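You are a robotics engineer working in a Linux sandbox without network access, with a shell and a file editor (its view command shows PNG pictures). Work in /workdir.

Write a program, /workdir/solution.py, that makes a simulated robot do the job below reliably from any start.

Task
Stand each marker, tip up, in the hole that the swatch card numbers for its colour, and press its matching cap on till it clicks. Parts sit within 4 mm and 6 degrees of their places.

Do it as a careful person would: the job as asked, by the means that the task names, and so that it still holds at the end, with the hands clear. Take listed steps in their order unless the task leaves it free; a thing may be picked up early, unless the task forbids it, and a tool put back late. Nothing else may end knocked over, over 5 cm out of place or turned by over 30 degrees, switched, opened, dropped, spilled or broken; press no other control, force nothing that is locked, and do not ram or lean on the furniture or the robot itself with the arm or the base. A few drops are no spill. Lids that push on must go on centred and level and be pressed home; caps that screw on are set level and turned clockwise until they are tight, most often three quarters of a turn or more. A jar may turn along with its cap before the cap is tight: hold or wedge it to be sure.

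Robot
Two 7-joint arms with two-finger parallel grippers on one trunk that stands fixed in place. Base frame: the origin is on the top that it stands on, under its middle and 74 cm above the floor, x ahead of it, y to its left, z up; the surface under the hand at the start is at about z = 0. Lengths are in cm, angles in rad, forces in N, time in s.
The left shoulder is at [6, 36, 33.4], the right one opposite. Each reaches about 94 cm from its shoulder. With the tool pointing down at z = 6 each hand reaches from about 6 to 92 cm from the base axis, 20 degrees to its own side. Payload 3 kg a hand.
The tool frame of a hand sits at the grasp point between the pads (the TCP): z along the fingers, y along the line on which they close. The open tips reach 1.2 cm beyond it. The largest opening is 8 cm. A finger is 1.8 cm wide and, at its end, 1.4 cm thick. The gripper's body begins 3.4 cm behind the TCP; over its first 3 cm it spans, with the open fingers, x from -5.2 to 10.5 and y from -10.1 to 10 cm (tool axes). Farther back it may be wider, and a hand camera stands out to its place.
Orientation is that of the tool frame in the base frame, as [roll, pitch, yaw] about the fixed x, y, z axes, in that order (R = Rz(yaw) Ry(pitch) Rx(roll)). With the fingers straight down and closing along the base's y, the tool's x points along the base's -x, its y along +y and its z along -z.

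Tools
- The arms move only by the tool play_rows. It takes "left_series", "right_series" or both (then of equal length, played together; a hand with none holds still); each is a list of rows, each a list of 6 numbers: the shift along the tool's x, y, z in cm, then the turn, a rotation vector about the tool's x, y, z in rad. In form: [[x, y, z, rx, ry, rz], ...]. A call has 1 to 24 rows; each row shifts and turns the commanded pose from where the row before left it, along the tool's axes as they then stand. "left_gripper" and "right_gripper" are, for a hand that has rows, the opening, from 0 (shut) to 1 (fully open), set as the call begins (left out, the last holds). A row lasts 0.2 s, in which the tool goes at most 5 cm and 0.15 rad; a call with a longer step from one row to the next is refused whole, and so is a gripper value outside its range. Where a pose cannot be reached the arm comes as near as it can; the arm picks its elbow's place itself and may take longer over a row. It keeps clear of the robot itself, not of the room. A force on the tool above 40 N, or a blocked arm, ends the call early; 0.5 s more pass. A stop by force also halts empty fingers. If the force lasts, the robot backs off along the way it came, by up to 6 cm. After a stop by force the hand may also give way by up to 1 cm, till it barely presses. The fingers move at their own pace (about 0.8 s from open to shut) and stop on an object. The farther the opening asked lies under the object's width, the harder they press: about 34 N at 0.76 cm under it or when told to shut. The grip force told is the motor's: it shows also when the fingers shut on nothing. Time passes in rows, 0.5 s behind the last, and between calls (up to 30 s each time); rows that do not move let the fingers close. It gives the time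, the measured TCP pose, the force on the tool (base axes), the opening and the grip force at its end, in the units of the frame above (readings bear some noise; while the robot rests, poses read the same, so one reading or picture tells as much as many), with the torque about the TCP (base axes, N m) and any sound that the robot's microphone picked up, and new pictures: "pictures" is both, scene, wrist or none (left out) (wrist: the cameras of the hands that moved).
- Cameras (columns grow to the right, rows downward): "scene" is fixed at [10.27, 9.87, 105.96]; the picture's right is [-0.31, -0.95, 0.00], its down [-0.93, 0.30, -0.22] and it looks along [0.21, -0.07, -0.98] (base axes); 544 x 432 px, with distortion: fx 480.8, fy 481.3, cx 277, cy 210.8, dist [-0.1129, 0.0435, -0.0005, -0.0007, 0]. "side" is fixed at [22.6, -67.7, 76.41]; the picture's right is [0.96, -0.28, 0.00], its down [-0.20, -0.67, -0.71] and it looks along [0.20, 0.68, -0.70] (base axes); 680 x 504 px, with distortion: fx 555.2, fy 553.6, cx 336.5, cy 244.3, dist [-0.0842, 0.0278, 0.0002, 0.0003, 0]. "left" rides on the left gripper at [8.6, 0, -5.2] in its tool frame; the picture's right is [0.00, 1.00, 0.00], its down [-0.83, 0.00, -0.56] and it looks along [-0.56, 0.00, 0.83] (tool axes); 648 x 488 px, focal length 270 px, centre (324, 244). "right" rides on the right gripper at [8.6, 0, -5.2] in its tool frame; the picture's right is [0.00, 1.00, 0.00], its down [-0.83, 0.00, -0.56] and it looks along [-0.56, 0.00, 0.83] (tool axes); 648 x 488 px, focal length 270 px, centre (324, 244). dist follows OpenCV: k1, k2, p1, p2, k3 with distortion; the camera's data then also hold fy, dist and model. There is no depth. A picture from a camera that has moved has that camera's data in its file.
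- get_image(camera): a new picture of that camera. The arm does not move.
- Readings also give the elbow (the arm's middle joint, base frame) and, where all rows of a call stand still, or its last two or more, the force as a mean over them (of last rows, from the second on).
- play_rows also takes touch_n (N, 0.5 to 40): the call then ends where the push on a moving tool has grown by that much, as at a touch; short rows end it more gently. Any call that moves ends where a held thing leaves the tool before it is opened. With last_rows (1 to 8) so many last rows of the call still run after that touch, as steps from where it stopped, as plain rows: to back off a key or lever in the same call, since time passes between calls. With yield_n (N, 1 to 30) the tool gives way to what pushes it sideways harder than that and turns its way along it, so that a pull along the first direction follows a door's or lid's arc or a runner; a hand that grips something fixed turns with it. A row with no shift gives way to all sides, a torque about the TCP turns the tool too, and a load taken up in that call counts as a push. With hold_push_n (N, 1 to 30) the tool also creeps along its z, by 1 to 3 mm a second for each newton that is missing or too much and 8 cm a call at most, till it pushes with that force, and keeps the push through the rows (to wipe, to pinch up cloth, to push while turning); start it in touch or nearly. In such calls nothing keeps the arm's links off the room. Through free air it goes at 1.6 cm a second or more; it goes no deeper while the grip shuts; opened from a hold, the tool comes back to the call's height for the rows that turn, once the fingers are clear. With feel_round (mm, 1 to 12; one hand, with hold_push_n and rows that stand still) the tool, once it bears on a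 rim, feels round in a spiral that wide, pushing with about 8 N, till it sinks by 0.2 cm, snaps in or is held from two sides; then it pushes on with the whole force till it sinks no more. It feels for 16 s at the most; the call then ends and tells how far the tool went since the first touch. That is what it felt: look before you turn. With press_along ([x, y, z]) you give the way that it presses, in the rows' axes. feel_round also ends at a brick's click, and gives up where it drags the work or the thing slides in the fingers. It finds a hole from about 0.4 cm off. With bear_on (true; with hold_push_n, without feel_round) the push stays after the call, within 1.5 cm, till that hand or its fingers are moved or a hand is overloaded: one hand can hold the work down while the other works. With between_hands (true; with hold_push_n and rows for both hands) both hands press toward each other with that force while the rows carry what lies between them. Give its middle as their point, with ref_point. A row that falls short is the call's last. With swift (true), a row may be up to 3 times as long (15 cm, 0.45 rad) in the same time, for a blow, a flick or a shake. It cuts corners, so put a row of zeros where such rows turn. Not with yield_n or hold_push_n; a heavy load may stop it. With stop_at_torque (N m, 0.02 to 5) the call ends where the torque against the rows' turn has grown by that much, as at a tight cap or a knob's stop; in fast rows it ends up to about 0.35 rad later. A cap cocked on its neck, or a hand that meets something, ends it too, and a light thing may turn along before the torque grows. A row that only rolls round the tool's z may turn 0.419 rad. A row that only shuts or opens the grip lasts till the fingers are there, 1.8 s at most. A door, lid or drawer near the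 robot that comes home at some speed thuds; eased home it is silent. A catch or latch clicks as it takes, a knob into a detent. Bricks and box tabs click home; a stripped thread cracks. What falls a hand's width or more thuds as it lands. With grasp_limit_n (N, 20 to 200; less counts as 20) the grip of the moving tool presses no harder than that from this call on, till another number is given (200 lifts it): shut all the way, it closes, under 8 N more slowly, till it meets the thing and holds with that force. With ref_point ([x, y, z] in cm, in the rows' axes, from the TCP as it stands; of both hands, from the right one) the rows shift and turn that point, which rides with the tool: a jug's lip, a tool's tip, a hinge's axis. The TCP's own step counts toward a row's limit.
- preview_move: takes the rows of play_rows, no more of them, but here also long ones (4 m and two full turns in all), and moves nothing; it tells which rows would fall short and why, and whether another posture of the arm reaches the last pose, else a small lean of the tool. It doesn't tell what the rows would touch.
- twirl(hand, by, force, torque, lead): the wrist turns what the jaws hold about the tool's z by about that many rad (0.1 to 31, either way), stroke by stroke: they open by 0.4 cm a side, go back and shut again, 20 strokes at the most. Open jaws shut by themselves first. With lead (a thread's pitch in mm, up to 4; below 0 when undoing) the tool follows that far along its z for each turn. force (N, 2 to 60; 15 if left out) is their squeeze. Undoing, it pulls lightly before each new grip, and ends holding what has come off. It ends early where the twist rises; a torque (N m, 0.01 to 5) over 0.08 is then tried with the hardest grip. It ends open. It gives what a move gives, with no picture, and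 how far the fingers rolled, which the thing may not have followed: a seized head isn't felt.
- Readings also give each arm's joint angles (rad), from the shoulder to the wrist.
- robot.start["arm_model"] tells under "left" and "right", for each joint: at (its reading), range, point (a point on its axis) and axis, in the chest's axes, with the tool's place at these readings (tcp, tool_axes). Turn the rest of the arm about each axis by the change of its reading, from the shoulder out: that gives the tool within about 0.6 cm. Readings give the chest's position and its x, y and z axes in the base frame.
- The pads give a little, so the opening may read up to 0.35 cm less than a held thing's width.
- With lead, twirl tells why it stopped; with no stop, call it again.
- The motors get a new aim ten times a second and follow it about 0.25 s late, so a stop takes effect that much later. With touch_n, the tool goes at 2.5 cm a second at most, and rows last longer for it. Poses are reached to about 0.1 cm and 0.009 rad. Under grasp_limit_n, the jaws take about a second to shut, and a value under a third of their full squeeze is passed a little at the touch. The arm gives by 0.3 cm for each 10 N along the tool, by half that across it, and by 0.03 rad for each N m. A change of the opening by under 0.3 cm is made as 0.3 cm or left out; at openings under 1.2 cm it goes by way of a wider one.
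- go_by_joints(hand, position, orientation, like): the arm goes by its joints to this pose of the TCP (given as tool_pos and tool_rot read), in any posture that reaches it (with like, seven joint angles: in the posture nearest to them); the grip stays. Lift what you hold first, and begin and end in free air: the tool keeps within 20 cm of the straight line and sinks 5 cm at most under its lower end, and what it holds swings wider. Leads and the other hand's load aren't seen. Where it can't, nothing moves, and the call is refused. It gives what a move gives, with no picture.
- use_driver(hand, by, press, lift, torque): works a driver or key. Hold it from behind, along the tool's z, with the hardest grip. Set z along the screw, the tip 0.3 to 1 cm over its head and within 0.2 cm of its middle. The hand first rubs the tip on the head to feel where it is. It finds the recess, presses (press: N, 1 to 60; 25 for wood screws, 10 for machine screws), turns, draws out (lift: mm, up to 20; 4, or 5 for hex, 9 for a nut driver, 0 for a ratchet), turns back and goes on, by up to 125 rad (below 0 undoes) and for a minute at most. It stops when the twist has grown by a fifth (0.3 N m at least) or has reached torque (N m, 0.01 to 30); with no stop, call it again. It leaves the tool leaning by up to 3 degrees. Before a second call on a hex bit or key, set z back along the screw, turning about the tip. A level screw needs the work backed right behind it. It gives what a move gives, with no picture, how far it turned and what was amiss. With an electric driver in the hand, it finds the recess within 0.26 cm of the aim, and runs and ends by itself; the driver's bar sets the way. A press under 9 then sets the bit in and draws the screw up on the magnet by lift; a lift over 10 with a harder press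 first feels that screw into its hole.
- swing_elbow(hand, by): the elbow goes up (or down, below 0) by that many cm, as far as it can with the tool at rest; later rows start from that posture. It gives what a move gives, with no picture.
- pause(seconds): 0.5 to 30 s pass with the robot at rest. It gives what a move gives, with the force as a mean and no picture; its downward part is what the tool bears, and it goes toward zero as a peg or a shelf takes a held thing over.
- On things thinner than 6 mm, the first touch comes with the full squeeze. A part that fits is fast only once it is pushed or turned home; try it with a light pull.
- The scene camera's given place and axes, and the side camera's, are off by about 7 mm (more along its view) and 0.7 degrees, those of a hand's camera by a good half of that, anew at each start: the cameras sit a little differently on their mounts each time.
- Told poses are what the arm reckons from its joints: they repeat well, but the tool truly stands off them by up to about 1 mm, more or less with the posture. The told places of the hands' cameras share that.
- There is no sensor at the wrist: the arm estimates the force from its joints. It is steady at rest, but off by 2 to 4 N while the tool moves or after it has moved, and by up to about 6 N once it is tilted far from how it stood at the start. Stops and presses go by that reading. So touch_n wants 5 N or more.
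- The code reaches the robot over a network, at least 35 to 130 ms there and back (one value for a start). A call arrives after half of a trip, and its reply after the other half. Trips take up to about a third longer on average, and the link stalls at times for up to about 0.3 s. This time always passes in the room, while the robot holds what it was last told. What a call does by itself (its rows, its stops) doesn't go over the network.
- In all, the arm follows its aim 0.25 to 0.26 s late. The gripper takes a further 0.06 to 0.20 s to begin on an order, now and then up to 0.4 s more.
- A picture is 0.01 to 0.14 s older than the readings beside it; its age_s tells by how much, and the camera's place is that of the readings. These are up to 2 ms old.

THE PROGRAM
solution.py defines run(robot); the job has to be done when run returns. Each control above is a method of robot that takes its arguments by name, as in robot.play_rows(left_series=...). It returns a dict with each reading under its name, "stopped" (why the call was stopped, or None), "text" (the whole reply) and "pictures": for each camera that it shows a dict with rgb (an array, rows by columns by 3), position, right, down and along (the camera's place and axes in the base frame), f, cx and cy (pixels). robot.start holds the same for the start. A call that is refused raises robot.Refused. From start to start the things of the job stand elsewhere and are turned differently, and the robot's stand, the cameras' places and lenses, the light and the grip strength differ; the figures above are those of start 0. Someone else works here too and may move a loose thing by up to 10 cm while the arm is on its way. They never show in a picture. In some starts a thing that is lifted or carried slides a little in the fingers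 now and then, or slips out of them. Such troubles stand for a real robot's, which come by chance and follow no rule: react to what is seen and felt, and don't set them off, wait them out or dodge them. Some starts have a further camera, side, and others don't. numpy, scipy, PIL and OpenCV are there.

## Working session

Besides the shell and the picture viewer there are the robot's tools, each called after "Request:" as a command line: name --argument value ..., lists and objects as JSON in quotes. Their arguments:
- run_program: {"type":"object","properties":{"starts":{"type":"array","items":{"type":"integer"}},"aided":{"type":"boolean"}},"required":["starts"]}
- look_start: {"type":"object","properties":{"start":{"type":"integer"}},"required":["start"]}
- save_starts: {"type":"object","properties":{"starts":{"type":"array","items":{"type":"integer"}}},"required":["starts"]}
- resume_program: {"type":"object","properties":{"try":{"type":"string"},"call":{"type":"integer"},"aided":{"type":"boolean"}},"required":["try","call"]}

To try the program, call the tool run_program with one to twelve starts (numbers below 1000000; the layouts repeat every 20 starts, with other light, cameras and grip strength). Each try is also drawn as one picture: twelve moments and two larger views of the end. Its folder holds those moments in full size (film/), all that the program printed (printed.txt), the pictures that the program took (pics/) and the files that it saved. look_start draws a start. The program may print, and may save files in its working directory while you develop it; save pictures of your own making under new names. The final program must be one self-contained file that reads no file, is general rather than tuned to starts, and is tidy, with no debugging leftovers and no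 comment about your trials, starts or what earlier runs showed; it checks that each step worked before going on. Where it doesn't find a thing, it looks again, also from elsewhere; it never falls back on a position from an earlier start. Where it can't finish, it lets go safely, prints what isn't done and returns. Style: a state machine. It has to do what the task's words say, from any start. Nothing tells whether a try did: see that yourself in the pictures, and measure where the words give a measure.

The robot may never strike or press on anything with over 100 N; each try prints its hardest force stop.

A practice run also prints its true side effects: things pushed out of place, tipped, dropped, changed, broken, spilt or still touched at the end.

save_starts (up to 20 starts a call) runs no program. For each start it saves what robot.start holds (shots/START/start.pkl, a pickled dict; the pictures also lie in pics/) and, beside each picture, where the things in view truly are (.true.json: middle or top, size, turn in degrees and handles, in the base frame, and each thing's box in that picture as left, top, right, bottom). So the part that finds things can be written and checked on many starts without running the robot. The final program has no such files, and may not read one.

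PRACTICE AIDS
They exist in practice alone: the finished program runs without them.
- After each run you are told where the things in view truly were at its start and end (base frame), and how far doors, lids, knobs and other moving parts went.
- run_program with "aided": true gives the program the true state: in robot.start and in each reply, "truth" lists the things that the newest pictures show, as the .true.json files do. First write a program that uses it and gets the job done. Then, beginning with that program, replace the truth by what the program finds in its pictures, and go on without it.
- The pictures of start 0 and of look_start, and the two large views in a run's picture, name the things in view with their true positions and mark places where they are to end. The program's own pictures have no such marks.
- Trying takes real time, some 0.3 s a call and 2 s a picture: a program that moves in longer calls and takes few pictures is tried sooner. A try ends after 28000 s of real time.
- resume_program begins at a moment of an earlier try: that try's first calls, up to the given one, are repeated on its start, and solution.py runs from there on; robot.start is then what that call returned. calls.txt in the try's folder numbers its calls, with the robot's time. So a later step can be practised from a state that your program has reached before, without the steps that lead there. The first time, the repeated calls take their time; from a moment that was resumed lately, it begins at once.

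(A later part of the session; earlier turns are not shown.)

Request:
run_program --starts '[1,3,5,7,10,12,13,16,17,19,8,14]' --aided true

```text
start 1: the program ran to its end; ended at 71 s after 32 calls; force stops 0; side effects: none; picture: runs/008_start1/film.png
truly, at the start (base frame, cm): broad marker middle [26.6, 19.5, 2.5], turned 90.0 degrees; broad marker middle [26.6, -16.0, 2.5], turned 90.0 degrees; broad marker middle [26.6, -25.0, 2.5], turned 90.0 degrees; broad marker middle [26.6, 28.5, 2.5], turned 90.0 degrees; broad marker middle [26.6, -20.5, 2.5], turned 90.0 degrees; broad marker middle [26.6, 15.0, 2.5], turned 90.0 degrees; broad marker middle [26.6, -29.5, 2.5], turned 90.0 degrees; broad marker middle [26.6, 24.0, 2.5], turned 90.0 degrees; marker cap middle [40.5, -15.1, 1.8], turned -142.0 degrees; marker cap middle [52.8, 30.4, 0.7], turned 173.0 degrees; marker cap middle [38.4, -11.7, 1.8], turned 82.0 degrees; marker cap middle [45.5, -11.1, 1.8], turned -27.0 degrees; marker cap middle [43.6, 32.6, 1.8], turned 123.0 degrees; marker cap middle [43.0, 14.0, 1.8], turned -68.0 degrees; marker cap middle [47.0, 0.5, 1.8], turned -3.0 degrees; marker cap middle [42.0, -11.2, 1.8], turned 2.0 degrees
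truly, at the end (base frame, cm): broad marker middle [26.6, 19.5, 2.5], turned 90.0 degrees; broad marker middle [26.6, -16.0, 2.5], turned 90.0 degrees; broad marker middle [26.6, -25.0, 2.5], turned 90.0 degrees; broad marker middle [26.6, 28.5, 2.5], turned 90.0 degrees; broad marker middle [26.6, -20.5, 2.5], turned 90.0 degrees; broad marker middle [26.6, 15.0, 2.5], turned 90.0 degrees; broad marker middle [26.6, -29.5, 2.5], turned 90.0 degrees; broad marker middle [26.6, 24.0, 2.5], turned 90.0 degrees; marker cap middle [40.5, -15.1, 1.8], turned -142.0 degrees; marker cap middle [52.8, 30.4, 0.7], turned 173.0 degrees; marker cap middle [38.4, -11.7, 1.8], turned 82.0 degrees; marker cap middle [45.5, -11.1, 1.8], turned -27.0 degrees; marker cap middle [43.6, 32.6, 1.8], turned 123.0 degrees; marker cap middle [43.0, 14.0, 1.8], turned -68.0 degrees; marker cap middle [47.0, 0.5, 1.8], turned -3.0 degrees; marker cap middle [42.0, -11.2, 1.8], turned 2.0 degrees
02] q [ 0.295 -0.773 -0.449  2.731 -0.337  1.155 -1.29 ] dq 0.01
left True [48.8 -0.  33.2] 180 30 err [ 0.02 -0.01 -0.09] [-0.001  0.    -0.001] q [0.241 0.333 0.408 1.635 0.18  1.621 0.63 ] dq 0.04
left True [42.2  7.5 34.4] 180 -22 err [ 0.05  0.02 -0.03] [0.007 0.003 0.001] q [ 0.216 -0.461  0.496  2.562 -0.037  0.689  0.719] dq 0.027
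left True [40.6 23.5 22.2] 180 20 err [0.04 0.05 0.04] [-0.004 -0.004  0.001] q [ 0.188 -0.187  0.113  2.545  0.129  1.121  0.218] dq 0.01
left True [33.8 -0.5 14.7] 180 38 err [ 0.06 -0.01 -0.03] [ 0.     0.004 -0.004] q [0.429 0.319 0.335 2.185 0.375 1.18  0.543] dq 0.008
left True [27.3 -7.5 16. ] 90 34 err [ 0.05 -0.03  0.02] [0.003 0.002 0.001] q [ 0.705  0.426  0.525  1.991 -0.389  1.388 -0.127] dq 0.003
left True [29.7  0.9 16.9] 30 -15 err [ 0.05 -0.02  0.01] [ 0.001 -0.     0.001] q [ 0.459 -0.054  0.463  2.604  0.464  0.675 -2.073] dq 0.016
left True [32.  -0.5 19.6] 0 -50 err [ 0.04  0.03 -0.02] [-0.005  0.008 -0.001] q [ 0.384  0.297  0.356  2.119  0.459  1.442 -2.606] dq 0.008
left True [38. 42. 32.] 100 0.0 err [-0.02  0.05 -0.02] [ 0.002 -0.002  0.   ] q [-0.405 -0.717  0.206  2.745  0.152  1.11  -1.714] dq 0.009
by joints [ 0.066 -0.724 -0.239  2.745 -0.176  1.112 -1.431] [ 0.255 -0.764 -0.414  2.737 -0.307  1.145 -1.316] [37.99 42.08 32.01] 41.6 None
right True [42.2 -8.5 34.4] 180 -22 err [-0.08  0.02 -0.02] [-0.001  0.002  0.001] q [ 0.157 -0.499  0.541  2.583  0.019  0.691  0.668] dq 0.011
right True [ 40.6 -24.5  22.2] 180 20 err [ 0.09 -0.02  0.05] [ 0.    -0.002  0.001] q [ 0.124 -0.195  0.154  2.552  0.134  1.124  0.192] dq 0.005
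right True [33.8 -0.5 14.7] 180 38 err [-0.06 -0.05 -0.06] [ 0.006 -0.003 -0.003] q [0.377 0.304 0.377 2.213 0.354 1.171 0.534] dq 0.006
right True [27.3  6.5 16. ] 270 34 err [-0.06 -0.05  0.01] [-0.004  0.002  0.   ] q [ 0.654  0.407  0.565  2.033 -0.398  1.374 -0.122] dq 0.005
right True [29.7 -1.9 16.9] 330 -15 err [-0.   -0.02 -0.02] [ 0.    -0.002  0.002] q [ 0.459 -0.077  0.45   2.628  0.482  0.679 -2.101] dq 0.023
right True [32.  -0.5 19.6] 360 -50 err [ 0.03 -0.01 -0.05] [-0.002 -0.002 -0.002] q [ 0.387  0.286  0.335  2.131  0.456  1.456 -2.625] dq 0.006
right True [ 38. -42.  32.] 260 0.0 err [ 0.03 -0.06 -0.01] [-0.002 -0.002 -0.001] q [-0.408 -0.717  0.208  2.744  0.155  1.11  -1.719] dq 0.006
by joints [ 0.295 -0.773 -0.449  2.731 -0.337  1.155 -1.29 ] [ 0.298 -0.775 -0.454  2.733 -0.339  1.155 -1.292] [ 38.03 -42.11  31.99] 71.0 None
calls 33 wall 104 cpu 1

start 3: the program ran to its end; ended at 71 s after 32 calls; force stops 0; side effects: none; picture: runs/008_start3/film.png
truly, at the start (base frame, cm): broad marker middle [31.6, 24.5, 2.5], turned 90.0 degrees; broad marker middle [31.7, -11.0, 2.5], turned 90.0 degrees; broad marker middle [31.7, -20.0, 2.5], turned 90.0 degrees; broad marker middle [31.6, 33.5, 2.5], turned 90.0 degrees; broad marker middle [31.7, -15.5, 2.5], turned 90.0 degrees; broad marker middle [31.6, 20.0, 2.5], turned 90.0 degrees; broad marker middle [31.7, -24.5, 2.5], turned 90.0 degrees; broad marker middle [31.6, 29.0, 2.5], turned 90.0 degrees; marker cap middle [46.4, 2.2, 1.8], turned 30.0 degrees; marker cap middle [41.8, 31.3, 1.8], turned 11.0 degrees; marker cap middle [49.5, 37.9, 1.8], turned 156.0 degrees; marker cap middle [51.4, -20.1, 1.8], turned 160.0 degrees; marker cap middle [39.2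, 5.9, 1.8], turned 25.0 degrees; marker cap middle [35.5, 41.8, 0.7], turned -105.0 degrees; marker cap middle [46.9, 5.2, 1.8], turned -89.0 degrees; marker cap middle [47.4, -16.1, 1.8], turned -37.0 degrees
truly, at the end (base frame, cm): broad marker middle [31.6, 24.5, 2.5], turned 90.0 degrees; broad marker middle [31.7, -11.0, 2.5], turned 90.0 degrees; broad marker middle [31.7, -20.0, 2.5], turned 90.0 degrees; broad marker middle [31.6, 33.5, 2.5], turned 90.0 degrees; broad marker middle [31.7, -15.5, 2.5], turned 90.0 degrees; broad marker middle [31.6, 20.0, 2.5], turned 90.0 degrees; broad marker middle [31.7, -24.5, 2.5], turned 90.0 degrees; broad marker middle [31.6, 29.0, 2.5], turned 90.0 degrees; marker cap middle [46.4, 2.2, 1.8], turned 30.0 degrees; marker cap middle [41.8, 31.3, 1.8], turned 11.0 degrees; marker cap middle [49.5, 37.9, 1.8], turned 156.0 degrees; marker cap middle [51.4, -20.1, 1.8], turned 160.0 degrees; marker cap middle [39.2, 5.9, 1.8], turned 25.0 degrees; marker cap middle [35.5, 41.8, 0.7], turned -105.0 degrees; marker cap middle [46.9, 5.2, 1.8], turned -89.0 degrees; marker cap middle [47.4, -16.1, 1.8], turned -37.0 degrees
.001] q [ 0.353 -0.792 -0.497  2.73  -0.379  1.171 -1.253] dq 0.01
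left True [48.8 -0.  33.2] 180 30 err [-0.02  0.   -0.07] [-0.004 -0.006  0.001] q [0.279 0.325 0.365 1.639 0.188 1.621 0.62 ] dq 0.026
left True [47.2 12.5 34.4] 180 -22 err [-0.07 -0.08 -0.02] [0.002 0.002 0.001] q [ 0.208 -0.398  0.347  2.545 -0.103  0.648  0.621] dq 0.004
left True [45.6 28.5 22.2] 180 20 err [-0.    0.    0.01] [ 0.002 -0.001 -0.001] q [ 0.148 -0.079  0.016  2.424  0.065  1.14   0.129] dq 0.012
left True [38.9  4.5 14.7] 180 38 err [ 0.01  0.04 -0.01] [-0.001 -0.004  0.001] q [0.384 0.326 0.246 2.152 0.314 1.237 0.447] dq 0.005
left True [32.3 -2.5 16. ] 90 34 err [ 0.04 -0.02 -0.02] [0.003 0.002 0.001] q [ 0.635  0.347  0.459  2.093 -0.412  1.323 -0.236] dq 0.003
left True [34.8  5.9 16.9] 30 -15 err [ 0.02 -0.04 -0.02] [-0.004 -0.    -0.003] q [ 0.445 -0.056  0.304  2.602  0.417  0.712 -2.201] dq 0.01
left True [37.   4.5 19.6] 0 -50 err [ 0.02 -0.05 -0.01] [ 0.    -0.    -0.001] q [ 0.374  0.319  0.232  2.061  0.391  1.527 -2.693] dq 0.011
left True [38. 42. 32.] 100 0.0 err [ 0.04 -0.03  0.06] [0.002 0.    0.   ] q [-0.344 -0.71   0.15   2.744  0.108  1.107 -1.676] dq 0.006
by joints [ 0.108 -0.73  -0.278  2.742 -0.201  1.121 -1.405] [ 0.291 -0.773 -0.442  2.733 -0.33   1.154 -1.292] [38.06 41.93 32.05] 41.4 None
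right True [47.2 -3.5 34.4] 180 -22 err [-0.07 -0.01  0.03] [ 0.    -0.002  0.001] q [ 0.271 -0.227  0.435  2.367 -0.239  0.7    0.873] dq 0.005
right True [ 45.6 -19.5  22.2] 180 20 err [ 0.06 -0.01 -0.04] [-0.004 -0.    -0.003] q [ 0.22  -0.014  0.127  2.349  0.134  1.14   0.267] dq 0.009
right True [38.9  4.5 14.7] 180 38 err [-0.02 -0.01 -0.02] [ 0.003 -0.    -0.001] q [0.452 0.476 0.316 1.941 0.314 1.26  0.593] dq 0.004
right True [32.3 11.5 16. ] 270 34 err [-0.02 -0.05  0.01] [-0.003 -0.    -0.001] q [ 0.735  0.574  0.478  1.752 -0.445  1.478 -0.171] dq 0.004
right True [34.8  3.1 16.9] 330 -15 err [-0.03  0.   -0.07] [ 0.    -0.003 -0.002] q [ 0.099  0.15   0.775  2.409  0.246  0.688 -1.944] dq 0.008
right True [37.   4.5 19.6] 360 -50 err [ 0.01 -0.02 -0.03] [0.001 0.004 0.003] q [ 0.075  0.567  0.721  1.873  0.244  1.463 -2.41 ] dq 0.029
right True [ 38. -42.  32.] 260 0.0 err [-0.01  0.04  0.08] [ 0.002 -0.    -0.   ] q [-0.728 -0.801  0.503  2.731  0.384  1.171 -1.913] dq 0.021
by joints [ 0.353 -0.792 -0.497  2.73  -0.379  1.171 -1.253] [ 0.365 -0.805 -0.508  2.733 -0.391  1.171 -1.239] [ 37.98 -41.96  32.05] 71.4 None
calls 33 wall 100 cpu 1

start 5: the program ran to its end; ended at 73 s after 32 calls; force stops 0; side effects: none; picture: runs/008_start5/film.png
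truly, at the start (base frame, cm): broad marker middle [26.6, 24.5, 2.5], turned 90.0 degrees; broad marker middle [26.6, -11.0, 2.5], turned 90.0 degrees; broad marker middle [26.6, -20.0, 2.5], turned 90.0 degrees; broad marker middle [26.6, 33.5, 2.5], turned 90.0 degrees; broad marker middle [26.6, -15.5, 2.5], turned 90.0 degrees; broad marker middle [26.6, 20.0, 2.5], turned 90.0 degrees; broad marker middle [26.6, -24.5, 2.5], turned 90.0 degrees; broad marker middle [26.6, 29.0, 2.5], turned 90.0 degrees; marker cap middle [44.7, 2.3, 1.8], turned 179.0 degrees; marker cap middle [44.8, 35.3, 1.8], turned -33.0 degrees; marker cap middle [42.9, 28.9, 1.8], turned 156.0 degrees; marker cap middle [46.2, -17.1, 1.8], turned -115.0 degrees; marker cap middle [42.8, 20.9, 1.8], turned -104.0 degrees; marker cap middle [36.1, -3.9, 1.8], turned -173.0 degrees; marker cap middle [46.6, -11.0, 1.8], turned 4.0 degrees; marker cap middle [45.0, 10.7, 1.8], turned 56.0 degrees
truly, at the end (base frame, cm): broad marker middle [26.6, 24.5, 2.5], turned 90.0 degrees; broad marker middle [26.6, -11.0, 2.5], turned 90.0 degrees; broad marker middle [26.6, -20.0, 2.5], turned 90.0 degrees; broad marker middle [26.6, 33.5, 2.5], turned 90.0 degrees; broad marker middle [26.6, -15.5, 2.5], turned 90.0 degrees; broad marker middle [26.6, 20.0, 2.5], turned 90.0 degrees; broad marker middle [26.6, -24.5, 2.5], turned 90.0 degrees; broad marker middle [26.6, 29.0, 2.5], turned 90.0 degrees; marker cap middle [44.7, 2.3, 1.8], turned 179.0 degrees; marker cap middle [44.8, 35.3, 1.8], turned -33.0 degrees; marker cap middle [42.9, 28.9, 1.8], turned 156.0 degrees; marker cap middle [46.2, -17.1, 1.8], turned -115.0 degrees; marker cap middle [42.8, 20.9, 1.8], turned -104.0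 degrees; marker cap middle [36.1, -3.9, 1.8], turned -173.0 degrees; marker cap middle [46.6, -11.0, 1.8], turned 4.0 degrees; marker cap middle [45.0, 10.7, 1.8], turned 56.0 degrees
281 -0.773 -0.435  2.737 -0.326  1.15  -1.297] dq 0.011
left True [48.8 -0.  33.2] 180 30 err [ 0.    0.02 -0.05] [ 0.     0.001 -0.001] q [0.208 0.337 0.447 1.635 0.171 1.621 0.637] dq 0.046
left True [42.2 12.5 34.4] 180 -22 err [-0.01  0.02 -0.04] [ 0.003  0.003 -0.   ] q [ 0.154 -0.574  0.475  2.658  0.066  0.686  0.555] dq 0.03
left True [40.6 28.5 22.2] 180 20 err [ 0.03 -0.03  0.03] [-0.003 -0.003  0.003] q [ 0.084 -0.222  0.103  2.58   0.089  1.126  0.126] dq 0.005
left True [33.8  4.5 14.7] 180 38 err [ 0.01  0.02 -0.03] [-0.002 -0.001  0.   ] q [0.344 0.237 0.346 2.3   0.356 1.171 0.468] dq 0.005
left True [27.3 -2.5 16. ] 90 34 err [ 0.03 -0.06  0.04] [ 0.003 -0.003 -0.003] q [ 0.609  0.3    0.562  2.175 -0.372  1.306 -0.162] dq 0.005
left True [29.7  5.9 16.9] 30 -15 err [ 0.01 -0.06 -0.01] [-0.005 -0.     0.002] q [ 0.609 -0.154  0.239  2.717  0.478  0.681 -2.166] dq 0.012
left True [32.   4.5 19.6] 0 -50 err [ 0.09 -0.03  0.  ] [ 0.    -0.002 -0.001] q [ 0.548  0.213  0.106  2.213  0.469  1.482 -2.714] dq 0.013
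left True [38. 42. 32.] 100 0.0 err [-0.04 -0.02  0.06] [-0.004 -0.002 -0.002] q [-0.253 -0.71   0.063  2.749  0.049  1.098 -1.621] dq 0.003
by joints [ 0.033 -0.721 -0.206  2.747 -0.154  1.105 -1.449] [ 0.225 -0.761 -0.386  2.74  -0.286  1.136 -1.332] [37.99 42.02 32.07] 42.3 None
right True [42.2 -3.5 34.4] 180 -22 err [-0.04  0.02 -0.07] [ 0.     0.002 -0.003] q [ 0.129 -0.394  0.644  2.473 -0.047  0.71   0.798] dq 0.01
right True [ 40.6 -19.5  22.2] 180 20 err [-0.01 -0.06 -0.04] [ 0.001 -0.002  0.001] q [ 0.138 -0.152  0.251  2.506  0.18   1.115  0.272] dq 0.004
right True [33.8  4.5 14.7] 180 38 err [-0.04  0.01 -0.05] [ 0.003 -0.002  0.004] q [0.391 0.401 0.438 2.091 0.335 1.173 0.634] dq 0.008
right True [27.3 11.5 16. ] 270 34 err [ 0.03 -0.03 -0.06] [ 0.006 -0.     0.   ] q [ 0.703  0.548  0.586  1.834 -0.447  1.466 -0.073] dq 0.011
right True [29.7  3.1 16.9] 330 -15 err [-0.05  0.   -0.04] [ 0.001 -0.002 -0.002] q [ 0.155  0.042  0.813  2.513  0.386  0.654 -1.963] dq 0.028
right True [32.   4.5 19.6] 360 -50 err [ 0.02 -0.01 -0.01] [-0.004 -0.001  0.002] q [ 0.106  0.456  0.723  2.021  0.337  1.398 -2.436] dq 0.008
right True [ 38. -42.  32.] 260 0.0 err [-0.05 -0.05 -0.03] [-0.004 -0.002  0.006] q [-0.723 -0.794  0.496  2.731  0.379  1.171 -1.908] dq 0.012
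by joints [ 0.281 -0.773 -0.435  2.737 -0.326  1.15  -1.297] [ 0.29  -0.777 -0.447  2.737 -0.333  1.152 -1.292] [ 37.98 -42.07  31.97] 72.9 None
calls 33 wall 104 cpu 1

start 7: the program ran to its end; ended at 71 s after 32 calls; force stops 0; side effects: none; picture: runs/008_start7/film.png
truly, at the start (base frame, cm): broad marker middle [31.6, 9.5, 2.5], turned 90.0 degrees; broad marker middle [31.6, -26.0, 2.5], turned 90.0 degrees; broad marker middle [31.6, -35.0, 2.5], turned 90.0 degrees; broad marker middle [31.6, 18.5, 2.5], turned 90.0 degrees; broad marker middle [31.6, -30.5, 2.5], turned 90.0 degrees; broad marker middle [31.6, 5.0, 2.5], turned 90.0 degrees; broad marker middle [31.6, -39.5, 2.5], turned 90.0 degrees; broad marker middle [31.6, 14.0, 2.5], turned 90.0 degrees; marker cap middle [51.8, -12.1, 1.8], turned 20.0 degrees; marker cap middle [51.6, 20.2, 1.8], turned -39.0 degrees; marker cap middle [50.4, 1.8, 1.8], turned 2.0 degrees; marker cap middle [53.6, -43.7, 1.4], turned -62.0 degrees; marker cap middle [46.7, 2.1, 1.8], turned 92.0 degrees; marker cap middle [42.1, -16.5, 1.8], turned 126.0 degrees; marker cap middle [47.7, -37.4, 1.8], turned -62.0 degrees; marker cap middle [45.5, -11.2, 1.8], turned -96.0 degrees
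truly, at the end (base frame, cm): broad marker middle [31.6, 9.5, 2.5], turned 90.0 degrees; broad marker middle [31.6, -26.0, 2.5], turned 90.0 degrees; broad marker middle [31.6, -35.0, 2.5], turned 90.0 degrees; broad marker middle [31.6, 18.5, 2.5], turned 90.0 degrees; broad marker middle [31.6, -30.5, 2.5], turned 90.0 degrees; broad marker middle [31.6, 5.0, 2.5], turned 90.0 degrees; broad marker middle [31.6, -39.5, 2.5], turned 90.0 degrees; broad marker middle [31.6, 14.0, 2.5], turned 90.0 degrees; marker cap middle [51.8, -12.1, 1.8], turned 20.0 degrees; marker cap middle [51.6, 20.2, 1.8], turned -39.0 degrees; marker cap middle [50.4, 1.8, 1.8], turned 2.0 degrees; marker cap middle [53.6, -43.7, 1.4], turned -62.0 degrees; marker cap middle [46.7, 2.1, 1.8], turned 92.0 degrees; marker cap middle [42.1, -16.5, 1.8], turned 126.0 degrees; marker cap middle [47.7, -37.4, 1.8], turned -62.0 degrees; marker cap middle [45.5, -11.2, 1.8], turned -96.0 degrees
 -0.358  2.742 -0.265  1.131 -1.351] dq 0.005
left True [48.8 -0.  33.2] 180 30 err [ 0.01  0.05 -0.09] [-0.001 -0.002 -0.004] q [0.319 0.321 0.318 1.637 0.204 1.625 0.613] dq 0.019
left True [47.2 -2.5 34.4] 180 -22 err [ 0.01  0.05 -0.05] [-0.002 -0.    -0.001] q [ 0.414 -0.084  0.387  2.215 -0.354  0.766  1.033] dq 0.003
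left True [45.6 13.5 22.2] 180 20 err [0.05 0.02 0.02] [ 0.002 -0.002 -0.003] q [0.316 0.047 0.147 2.274 0.162 1.138 0.374] dq 0.006
left True [ 38.8 -10.5  14.7] 180 38 err [-0.07 -0.04 -0.03] [-0.    -0.     0.005] q [0.538 0.586 0.314 1.766 0.318 1.292 0.674] dq 0.007
left True [ 32.3 -17.5  16. ] 90 34 err [ 0.   -0.01 -0.01] [ 0.002  0.002 -0.   ] q [ 0.853  0.738  0.438  1.466 -0.45   1.599 -0.166] dq 0.006
left True [34.7 -9.1 16.9] 30 -15 err [-0.    0.01 -0.04] [ 0.002 -0.     0.002] q [ 0.058  0.346  0.894  2.255 -0.012  0.698 -1.684] dq 0.002
left True [ 37.  -10.5  19.6] 0 -50 err [-0.02 -0.01  0.02] [-0.002 -0.003 -0.001] q [ 0.021  0.817  0.942  1.703  0.061  1.457 -2.192] dq 0.005
left True [38. 42. 32.] 100 0.0 err [ 0.    0.03 -0.02] [-0.004 -0.004  0.003] q [-0.97  -0.92   0.702  2.714  0.572  1.264 -2.087] dq 0.063
by joints [ 0.15  -0.737 -0.314  2.74  -0.229  1.124 -1.381] [ 0.326 -0.791 -0.478  2.738 -0.363  1.155 -1.276] [38.   42.03 31.94] 42.0 None
right True [ 47.2 -18.5  34.4] 180 -22 err [-0.02  0.09 -0.08] [ 0.003 -0.    -0.001] q [ 0.042 -0.51   0.398  2.637  0.054  0.628  0.387] dq 0.004
right True [ 45.6 -34.5  22.2] 180 20 err [-0.01 -0.02 -0.03] [0.001 0.003 0.   ] q [-0.052 -0.093  0.086  2.44   0.017  1.147  0.021] dq 0.006
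right True [ 38.8 -10.5  14.7] 180 38 err [ 0.05  0.02 -0.02] [-0.002  0.001  0.005] q [0.209 0.257 0.319 2.264 0.262 1.229 0.386] dq 0.009
right True [32.3 -3.5 16. ] 270 34 err [ 0.03  0.03 -0.04] [-0.    -0.     0.003] q [ 0.468  0.215  0.553  2.29  -0.424  1.236 -0.271] dq 0.006
right True [ 34.7 -11.9  16.9] 330 -15 err [ 0.06  0.04 -0.02] [ 0.003 -0.    -0.002] q [ 0.524 -0.155  0.11   2.714  0.394  0.726 -2.304] dq 0.016
right True [ 37.  -10.5  19.6] 360 -50 err [ 0.06 -0.03 -0.01] [-0.    -0.     0.001] q [ 0.483  0.234  0.017  2.171  0.372  1.545 -2.81 ] dq 0.012
right True [ 38. -42.  32.] 260 0.0 err [-0.08  0.01 -0.01] [ 0.006 -0.002 -0.005] q [-0.239 -0.712  0.051  2.752  0.038  1.096 -1.62 ] dq 0.013
by joints [ 0.197 -0.75  -0.358  2.742 -0.265  1.131 -1.351] [ 0.216 -0.761 -0.377  2.745 -0.283  1.133 -1.342] [ 37.91 -41.97  32.01] 70.6 None
calls 33 wall 101 cpu 1

start 10: the program ran to its end; ended at 73 s after 32 calls; force stops 0; side effects: none; picture: runs/008_start10/film.png
truly, at the start (base frame, cm): broad marker middle [26.6, 9.5, 2.5], turned 90.0 degrees; broad marker middle [26.7, -26.0, 2.5], turned 90.0 degrees; broad marker middle [26.7, -35.0, 2.5], turned 90.0 degrees; broad marker middle [26.6, 18.5, 2.5], turned 90.0 degrees; broad marker middle [26.7, -30.5, 2.5], turned 90.0 degrees; broad marker middle [26.6, 5.0, 2.5], turned 90.0 degrees; broad marker middle [26.7, -39.5, 2.5], turned 90.0 degrees; broad marker middle [26.6, 14.0, 2.5], turned 90.0 degrees; marker cap middle [42.7, -39.6, 1.8], turned 67.0 degrees; marker cap middle [30.3, 22.7, 1.8], turned -14.0 degrees; marker cap middle [42.0, 10.6, 1.8], turned 64.0 degrees; marker cap middle [42.2, -34.0, 1.8], turned 126.0 degrees; marker cap middle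 [37.0, -8.2, 1.8], turned 7.0 degrees; marker cap middle [42.4, 5.1, 1.8], turned -92.0 degrees; marker cap middle [41.4, -19.5, 1.8], turned -58.0 degrees; marker cap middle [42.1, -15.3, 1.8], turned -49.0 degrees
truly, at the end (base frame, cm): broad marker middle [26.6, 9.5, 2.5], turned 90.0 degrees; broad marker middle [26.7, -26.0, 2.5], turned 90.0 degrees; broad marker middle [26.7, -35.0, 2.5], turned 90.0 degrees; broad marker middle [26.6, 18.5, 2.5], turned 90.0 degrees; broad marker middle [26.7, -30.5, 2.5], turned 90.0 degrees; broad marker middle [26.6, 5.0, 2.5], turned 90.0 degrees; broad marker middle [26.7, -39.5, 2.5], turned 90.0 degrees; broad marker middle [26.6, 14.0, 2.5], turned 90.0 degrees; marker cap middle [42.7, -39.6, 1.8], turned 67.0 degrees; marker cap middle [30.3, 22.7, 1.8], turned -14.0 degrees; marker cap middle [42.0, 10.6, 1.8], turned 64.0 degrees; marker cap middle [42.2, -34.0, 1.8], turned 126.0 degrees; marker cap middle [37.0, -8.2, 1.8], turned 7.0 degrees; marker cap middle [42.4, 5.1, 1.8], turned -92.0 degrees; marker cap middle [41.4, -19.5, 1.8], turned -58.0 degrees; marker cap middle [42.1, -15.3, 1.8], turned -49.0 degrees
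] [-0.002  0.003 -0.003] q [0.466 0.314 0.147 1.628 0.25  1.642 0.579] dq 0.011
left True [42.2 -2.5 34.4] 180 -22 err [0.03 0.03 0.04] [ 0.003 -0.003 -0.001] q [ 0.571 -0.185  0.298  2.321 -0.344  0.77   1.093] dq 0.018
left True [40.6 13.5 22.2] 180 20 err [0.03 0.04 0.02] [ 0.003 -0.     0.001] q [ 0.515 -0.073 -0.007  2.423  0.19   1.105  0.394] dq 0.021
left True [ 33.9 -10.5  14.7] 180 38 err [ 0.01  0.   -0.03] [-0.003 -0.003  0.003] q [0.749 0.48  0.14  1.911 0.456 1.239 0.625] dq 0.038
left True [ 27.3 -17.5  16. ] 90 34 err [0.04 0.01 0.03] [ 0.003 -0.001 -0.003] q [ 1.005  0.653  0.304  1.571 -0.326  1.538 -0.152] dq 0.014
left True [29.8 -9.1 16.9] 30 -15 err [-0.04 -0.01  0.04] [-0.005 -0.     0.003] q [ 0.407  0.183  0.625  2.358  0.258  0.651 -1.803] dq 0.007
left True [ 32.  -10.5  19.6] 0 -50 err [ 0.01 -0.04 -0.08] [ 0.003 -0.002 -0.001] q [ 0.314  0.55   0.602  1.847  0.368  1.419 -2.377] dq 0.038
left True [38. 42. 32.] 100 0.0 err [0.01 0.   0.06] [-0.002 -0.002  0.   ] q [-0.552 -0.747  0.344  2.74   0.257  1.129 -1.803] dq 0.022
by joints [ 0.298 -0.778 -0.45   2.737 -0.342  1.15  -1.288] [ 0.387 -0.827 -0.531  2.73  -0.414  1.19  -1.223] [37.82 42.16 32.34] 43.5 stopped (left hand): the arm was blocked (forearm on something outside); the commanded pose is now the measured one
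right True [ 42.2 -18.5  34.4] 180 -22 err [-0.   -0.03  0.02] [-0.008  0.002  0.001] q [ 0.021 -0.707  0.485  2.747  0.234  0.698  0.304] dq 0.011
right True [ 40.6 -34.5  22.2] 180 20 err [ 0.04 -0.03  0.04] [-0.001 -0.002 -0.001] q [-0.127 -0.243  0.164  2.599  0.054  1.133 -0.005] dq 0.015
right True [ 33.9 -10.5  14.7] 180 38 err [0.   0.04 0.01] [ 0.001  0.001 -0.003] q [0.161 0.157 0.424 2.412 0.314 1.171 0.384] dq 0.019
right True [27.3 -3.5 16. ] 270 34 err [-0.03 -0.02 -0.02] [ 0.003 -0.     0.003] q [ 0.436  0.157  0.668  2.375 -0.365  1.222 -0.215] dq 0.009
right True [ 29.8 -11.9  16.9] 330 -15 err [-0.02  0.   -0.01] [0.002 0.002 0.001] q [ 0.653 -0.272  0.073  2.841  0.421  0.7   -2.236] dq 0.02
right True [ 32.  -10.5  19.6] 360 -50 err [0.04 0.02 0.02] [ 0.    -0.002  0.003] q [ 0.641  0.129 -0.091  2.325  0.424  1.494 -2.805] dq 0.015
right True [ 38. -42.  32.] 260 0.0 err [ 0.08  0.02 -0.01] [ 0.004 -0.    -0.   ] q [-0.15  -0.703 -0.033  2.747 -0.024  1.094 -1.56 ] dq 0.005
by joints [ 0.131 -0.738 -0.302  2.745 -0.22   1.121 -1.396] [ 0.155 -0.738 -0.321  2.742 -0.237  1.121 -1.377] [ 38.08 -41.99  31.99] 72.7 None
calls 33 wall 108 cpu 1

start 12: the program ran to its end; ended at 73 s after 32 calls; force stops 0; side effects: none; picture: runs/008_start12/film.png
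truly, at the start (base frame, cm): broad marker middle [31.6, 24.5, 2.5], turned 90.0 degrees; broad marker middle [31.7, -11.0, 2.5], turned 90.0 degrees; broad marker middle [31.7, -20.0, 2.5], turned 90.0 degrees; broad marker middle [31.6, 33.5, 2.5], turned 90.0 degrees; broad marker middle [31.7, -15.5, 2.5], turned 90.0 degrees; broad marker middle [31.6, 20.0, 2.5], turned 90.0 degrees; broad marker middle [31.7, -24.5, 2.5], turned 90.0 degrees; broad marker middle [31.6, 29.0, 2.5], turned 90.0 degrees; marker cap middle [49.5, -5.5, 1.8], turned -3.0 degrees; marker cap middle [50.2, 20.7, 1.8], turned 51.0 degrees; marker cap middle [37.4, -7.7, 1.8], turned -66.0 degrees; marker cap middle [51.0, -15.3, 1.8], turned -101.0 degrees; marker cap middle [44.8, 16.7, 1.8], turned -47.0 degrees; marker cap middle [42.8, 1.8, 1.8], turned -70.0 degrees; marker cap middle [44.3, -9.9, 1.8], turned -101.0 degrees; marker cap middle [48.7, -11.3, 1.8], turned -13.0 degrees
truly, at the end (base frame, cm): broad marker middle [31.6, 24.5, 2.5], turned 90.0 degrees; broad marker middle [31.7, -11.0, 2.5], turned 90.0 degrees; broad marker middle [31.7, -20.0, 2.5], turned 90.0 degrees; broad marker middle [31.6, 33.5, 2.5], turned 90.0 degrees; broad marker middle [31.7, -15.5, 2.5], turned 90.0 degrees; broad marker middle [31.6, 20.0, 2.5], turned 90.0 degrees; broad marker middle [31.7, -24.5, 2.5], turned 90.0 degrees; broad marker middle [31.6, 29.0, 2.5], turned 90.0 degrees; marker cap middle [49.5, -5.5, 1.8], turned -3.0 degrees; marker cap middle [50.2, 20.7, 1.8], turned 51.0 degrees; marker cap middle [37.4, -7.7, 1.8], turned -66.0 degrees; marker cap middle [51.0, -15.3, 1.8], turned -101.0 degrees; marker cap middle [44.8, 16.7, 1.8], turned -47.0 degrees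; marker cap middle [42.8, 1.8, 1.8], turned -70.0 degrees; marker cap middle [44.3, -9.9, 1.8], turned -101.0 degrees; marker cap middle [48.7, -11.3, 1.8], turned -13.0 degrees
q [ 0.218 -0.756 -0.377  2.738 -0.284  1.141 -1.34 ] dq 0.015
left True [48.8 -0.  33.2] 180 30 err [-0.03 -0.02 -0.03] [-0.003  0.     0.003] q [0.22  0.335 0.435 1.634 0.173 1.623 0.632] dq 0.04
left True [47.2 12.5 34.4] 180 -22 err [-0.09 -0.04 -0.05] [-0.     0.005  0.003] q [ 0.113 -0.414  0.442  2.543 -0.038  0.649  0.572] dq 0.032
left True [45.6 28.5 22.2] 180 20 err [ 0.06  0.04 -0.03] [ 0.004 -0.001 -0.005] q [ 0.054 -0.077  0.108  2.423  0.072  1.141  0.124] dq 0.004
left True [38.9  4.5 14.7] 180 38 err [-0.02 -0.02 -0.01] [-0.001  0.004  0.003] q [0.305 0.339 0.326 2.149 0.291 1.237 0.466] dq 0.008
left True [32.3 -2.5 16. ] 90 34 err [ 0.    0.02 -0.08] [-0.     0.002 -0.002] q [ 0.569  0.36   0.531  2.094 -0.44   1.33  -0.211] dq 0.005
left True [34.8  5.9 16.9] 30 -15 err [ 0.01 -0.1  -0.02] [-0.004 -0.005 -0.   ] q [ 0.374 -0.056  0.375  2.599  0.426  0.719 -2.211] dq 0.02
left True [37.   4.5 19.6] 0 -50 err [ 0.05  0.02 -0.08] [-0.001  0.006 -0.002] q [ 0.311  0.323  0.297  2.068  0.375  1.515 -2.679] dq 0.007
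left True [38. 42. 32.] 100 0.0 err [-0.03 -0.03  0.07] [-0.004 -0.002  0.001] q [-0.41  -0.724  0.211  2.747  0.157  1.11  -1.717] dq 0.005
by joints [ 0.047 -0.721 -0.218  2.745 -0.161  1.11  -1.44 ] [ 0.239 -0.768 -0.396  2.742 -0.302  1.136 -1.321] [37.98 41.98 32.08] 42.3 None
right True [47.2 -3.5 34.4] 180 -22 err [ 0.06 -0.05 -0.  ] [-0.001 -0.002 -0.003] q [ 0.079 -0.251  0.62   2.368 -0.157  0.688  0.806] dq 0.007
right True [ 45.6 -19.5  22.2] 180 20 err [ 0.02 -0.04 -0.03] [ 0.003 -0.002  0.002] q [ 0.056 -0.016  0.291  2.349  0.131  1.138  0.276] dq 0.007
right True [38.9  4.5 14.7] 180 38 err [0.01 0.03 0.01] [-0.001 -0.002 -0.   ] q [0.33  0.497 0.449 1.944 0.255 1.241 0.639] dq 0.012
right True [32.3 11.5 16. ] 270 34 err [0.08 0.   0.04] [-0.004 -0.     0.   ] q [ 0.642  0.606  0.588  1.745 -0.501  1.504 -0.133] dq 0.015
right True [34.8  3.1 16.9] 330 -15 err [ 0.03 -0.05 -0.01] [ 0.003 -0.    -0.003] q [-0.208  0.218  1.073  2.416  0.108  0.67  -1.847] dq 0.048
right True [37.   4.5 19.6] 360 -50 err [ 0.01 -0.01 -0.03] [ 0.001 -0.002 -0.002] q [-0.162  0.74   1.014  1.874  0.042  1.44  -2.251] dq 0.014
right True [ 38. -42.  32.] 260 0.0 err [-0.05  0.01  0.11] [ 0.002 -0.002  0.002] q [-1.072 -0.993  0.775  2.702  0.649  1.33  -2.154] dq 0.018
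by joints [ 0.218 -0.756 -0.377  2.738 -0.284  1.141 -1.34 ] [ 0.241 -0.763 -0.396  2.738 -0.298  1.145 -1.323] [ 37.93 -41.98  32.06] 73.1 None
calls 33 wall 105 cpu 1

start 13: the program ran to its end; ended at 72 s after 32 calls; force stops 0; side effects: none; picture: runs/008_start13/film.png
truly, at the start (base frame, cm): broad marker middle [26.6, 14.5, 2.5], turned 90.0 degrees; broad marker middle [26.7, -21.0, 2.5], turned 90.0 degrees; broad marker middle [26.7, -30.0, 2.5], turned 90.0 degrees; broad marker middle [26.6, 23.5, 2.5], turned 90.0 degrees; broad marker middle [26.7, -25.5, 2.5], turned 90.0 degrees; broad marker middle [26.6, 10.0, 2.5], turned 90.0 degrees; broad marker middle [26.7, -34.5, 2.5], turned 90.0 degrees; broad marker middle [26.6, 19.0, 2.5], turned 90.0 degrees; marker cap middle [40.2, -36.0, 1.8], turned -77.0 degrees; marker cap middle [40.4, 10.1, 1.8], turned -3.0 degrees; marker cap middle [43.4, 15.5, 1.8], turned -178.0 degrees; marker cap middle [46.3, -6.0, 1.8], turned 169.0 degrees; marker cap middle [30.5, 27.9, 1.8], turned -5.0 degrees; marker cap middle [37.2, -12.4, 1.8], turned -107.0 degrees; marker cap middle [41.8, 2.3, 1.8], turned 170.0 degrees; marker cap middle [44.2, -10.3, 1.8], turned -75.0 degrees
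truly, at the end (base frame, cm): broad marker middle [26.6, 14.5, 2.5], turned 90.0 degrees; broad marker middle [26.7, -21.0, 2.5], turned 90.0 degrees; broad marker middle [26.7, -30.0, 2.5], turned 90.0 degrees; broad marker middle [26.6, 23.5, 2.5], turned 90.0 degrees; broad marker middle [26.7, -25.5, 2.5], turned 90.0 degrees; broad marker middle [26.6, 10.0, 2.5], turned 90.0 degrees; broad marker middle [26.7, -34.5, 2.5], turned 90.0 degrees; broad marker middle [26.6, 19.0, 2.5], turned 90.0 degrees; marker cap middle [40.2, -36.0, 1.8], turned -77.0 degrees; marker cap middle [40.4, 10.1, 1.8], turned -3.0 degrees; marker cap middle [43.4, 15.5, 1.8], turned -178.0 degrees; marker cap middle [46.3, -6.0, 1.8], turned 169.0 degrees; marker cap middle [30.5, 27.9, 1.8], turned -5.0 degrees; marker cap middle [37.2, -12.4, 1.8], turned -107.0 degrees; marker cap middle [41.8, 2.3, 1.8], turned 170.0 degrees; marker cap middle [44.2, -10.3, 1.8], turned -75.0 degrees
[ 0.319 -0.782 -0.468  2.733 -0.36   1.159 -1.271] dq 0.008
left True [48.8 -0.  33.2] 180 30 err [-0.06 -0.03 -0.09] [0.    0.    0.001] q [0.358 0.318 0.272 1.635 0.218 1.628 0.6  ] dq 0.011
left True [42.2  2.5 34.4] 180 -22 err [-0.05 -0.07 -0.05] [-0.003  0.002  0.001] q [ 0.396 -0.312  0.4    2.443 -0.227  0.73   0.944] dq 0.009
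left True [40.6 18.5 22.2] 180 20 err [0.01 0.03 0.01] [ 0.003 -0.     0.001] q [ 0.377 -0.136  0.031  2.492  0.159  1.112  0.312] dq 0.018
left True [33.9 -5.5 14.7] 180 38 err [ 0.02 -0.06 -0.05] [-0.005 -0.002 -0.001] q [0.621 0.394 0.211 2.054 0.419 1.208 0.583] dq 0.022
left True [ 27.3 -12.5  16. ] 90 34 err [ 0.03  0.03 -0.05] [ 0.001  0.002 -0.   ] q [ 0.881  0.531  0.391  1.796 -0.356  1.454 -0.138] dq 0.007
left True [29.8 -4.1 16.9] 30 -15 err [ 0.01 -0.02 -0.06] [ 0.    -0.005 -0.   ] q [ 0.424  0.063  0.555  2.482  0.386  0.661 -1.953] dq 0.006
left True [32.  -5.5 19.6] 0 -50 err [ 0.04  0.02 -0.07] [ 0.    -0.    -0.001] q [ 0.321  0.417  0.503  1.991  0.424  1.426 -2.494] dq 0.007
left True [38. 42. 32.] 100 0.0 err [-0.05  0.01 -0.04] [-0.002 -0.002  0.   ] q [-0.482 -0.733  0.279  2.745  0.209  1.117 -1.761] dq 0.026
by joints [ 0.19  -0.747 -0.353  2.74  -0.257  1.131 -1.356] [ 0.372 -0.812 -0.518  2.737 -0.396  1.169 -1.237] [37.93 42.02 31.96] 42.4 None
right True [ 42.2 -13.5  34.4] 180 -22 err [ 0.04 -0.01  0.09] [-0.001  0.002  0.   ] q [ 0.183 -0.583  0.424  2.672  0.037  0.686  0.557] dq 0.012
right True [ 40.6 -29.5  22.2] 180 20 err [ 0.03 -0.07 -0.03] [ 0.001 -0.    -0.001] q [ 0.112 -0.223  0.047  2.585  0.07   1.127  0.112] dq 0.006
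right True [33.9 -5.5 14.7] 180 38 err [-0.01 -0.05 -0.04] [-0.003 -0.004  0.003] q [0.372 0.218 0.3   2.321 0.365 1.171 0.445] dq 0.004
right True [27.3  1.5 16. ] 270 34 err [ 0.   -0.01  0.03] [ 0.002 -0.003  0.003] q [ 0.634  0.267  0.527  2.213 -0.363  1.283 -0.178] dq 0.006
right True [29.8 -6.9 16.9] 330 -15 err [ 0.01  0.05 -0.01] [0.002 0.004 0.001] q [ 0.672 -0.173  0.157  2.74   0.454  0.679 -2.162] dq 0.011
right True [32.  -5.5 19.6] 360 -50 err [ 0.05 -0.02  0.01] [-0.002 -0.005  0.001] q [ 0.62   0.201  0.016  2.229  0.471  1.494 -2.738] dq 0.014
right True [ 38. -42.  32.] 260 0.0 err [0.06 0.05 0.02] [ 0.002 -0.005  0.001] q [-0.173 -0.703 -0.012  2.747 -0.003  1.098 -1.576] dq 0.017
by joints [ 0.319 -0.782 -0.468  2.733 -0.36   1.159 -1.271] [ 0.3   -0.777 -0.454  2.735 -0.337  1.152 -1.29 ] [ 38.06 -42.    32.  ] 71.8 None
calls 33 wall 108 cpu 1

start 16: the program ran to its end; ended at 70 s after 32 calls; force stops 0; side effects: none; picture: runs/008_start16/film.png
truly, at the start (base frame, cm): broad marker middle [26.6, 19.5, 2.5], turned 90.0 degrees; broad marker middle [26.6, -16.0, 2.5], turned 90.0 degrees; broad marker middle [26.6, -25.0, 2.5], turned 90.0 degrees; broad marker middle [26.6, 28.5, 2.5], turned 90.0 degrees; broad marker middle [26.6, -20.5, 2.5], turned 90.0 degrees; broad marker middle [26.6, 15.0, 2.5], turned 90.0 degrees; broad marker middle [26.6, -29.5, 2.5], turned 90.0 degrees; broad marker middle [26.6, 24.0, 2.5], turned 90.0 degrees; marker cap middle [45.0, -1.6, 1.8], turned 102.0 degrees; marker cap middle [45.8, 33.6, 1.8], turned -146.0 degrees; marker cap middle [42.6, 19.8, 1.8], turned 74.0 degrees; marker cap middle [46.2, -30.5, 1.8], turned 76.0 degrees; marker cap middle [39.5,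 35.8, 0.7], turned 111.0 degrees; marker cap middle [46.7, 24.6, 1.8], turned -98.0 degrees; marker cap middle [45.1, 7.5, 1.8], turned 126.0 degrees; marker cap middle [41.3, 3.7, 1.8], turned 130.0 degrees
truly, at the end (base frame, cm): broad marker middle [26.6, 19.5, 2.5], turned 90.0 degrees; broad marker middle [26.6, -16.0, 2.5], turned 90.0 degrees; broad marker middle [26.6, -25.0, 2.5], turned 90.0 degrees; broad marker middle [26.6, 28.5, 2.5], turned 90.0 degrees; broad marker middle [26.6, -20.5, 2.5], turned 90.0 degrees; broad marker middle [26.6, 15.0, 2.5], turned 90.0 degrees; broad marker middle [26.6, -29.5, 2.5], turned 90.0 degrees; broad marker middle [26.6, 24.0, 2.5], turned 90.0 degrees; marker cap middle [45.0, -1.6, 1.8], turned 102.0 degrees; marker cap middle [45.8, 33.6, 1.8], turned -146.0 degrees; marker cap middle [42.6, 19.8, 1.8], turned 74.0 degrees; marker cap middle [46.2, -30.5, 1.8], turned 76.0 degrees; marker cap middle [39.5, 35.8, 0.7], turned 111.0 degrees; marker cap middle [46.7, 24.6, 1.8], turned -98.0 degrees; marker cap middle [45.1, 7.5, 1.8], turned 126.0 degrees; marker cap middle [41.3, 3.7, 1.8], turned 130.0 degrees
-0.   ] q [ 0.368 -0.803 -0.515  2.733 -0.393  1.171 -1.241] dq 0.008
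left True [48.8 -0.  33.2] 180 30 err [ 0.   -0.02  0.04] [ 0.    -0.002 -0.001] q [0.211 0.335 0.443 1.635 0.171 1.621 0.637] dq 0.044
left True [42.2  7.5 34.4] 180 -22 err [0.01 0.06 0.01] [-0.001 -0.    -0.005] q [ 0.176 -0.473  0.536  2.562 -0.012  0.693  0.71 ] dq 0.031
left True [40.6 23.5 22.2] 180 20 err [0.01 0.04 0.01] [ 0.    -0.     0.003] q [ 0.155 -0.188  0.145  2.545  0.14   1.122  0.208] dq 0.005
left True [33.8 -0.5 14.7] 180 38 err [0.06 0.03 0.01] [-0.001  0.002  0.003] q [0.401 0.321 0.365 2.187 0.365 1.178 0.543] dq 0.007
left True [27.3 -7.5 16. ] 90 34 err [-0.01  0.01  0.03] [0.003 0.004 0.001] q [ 0.682  0.431  0.55   1.991 -0.398  1.391 -0.119] dq 0.003
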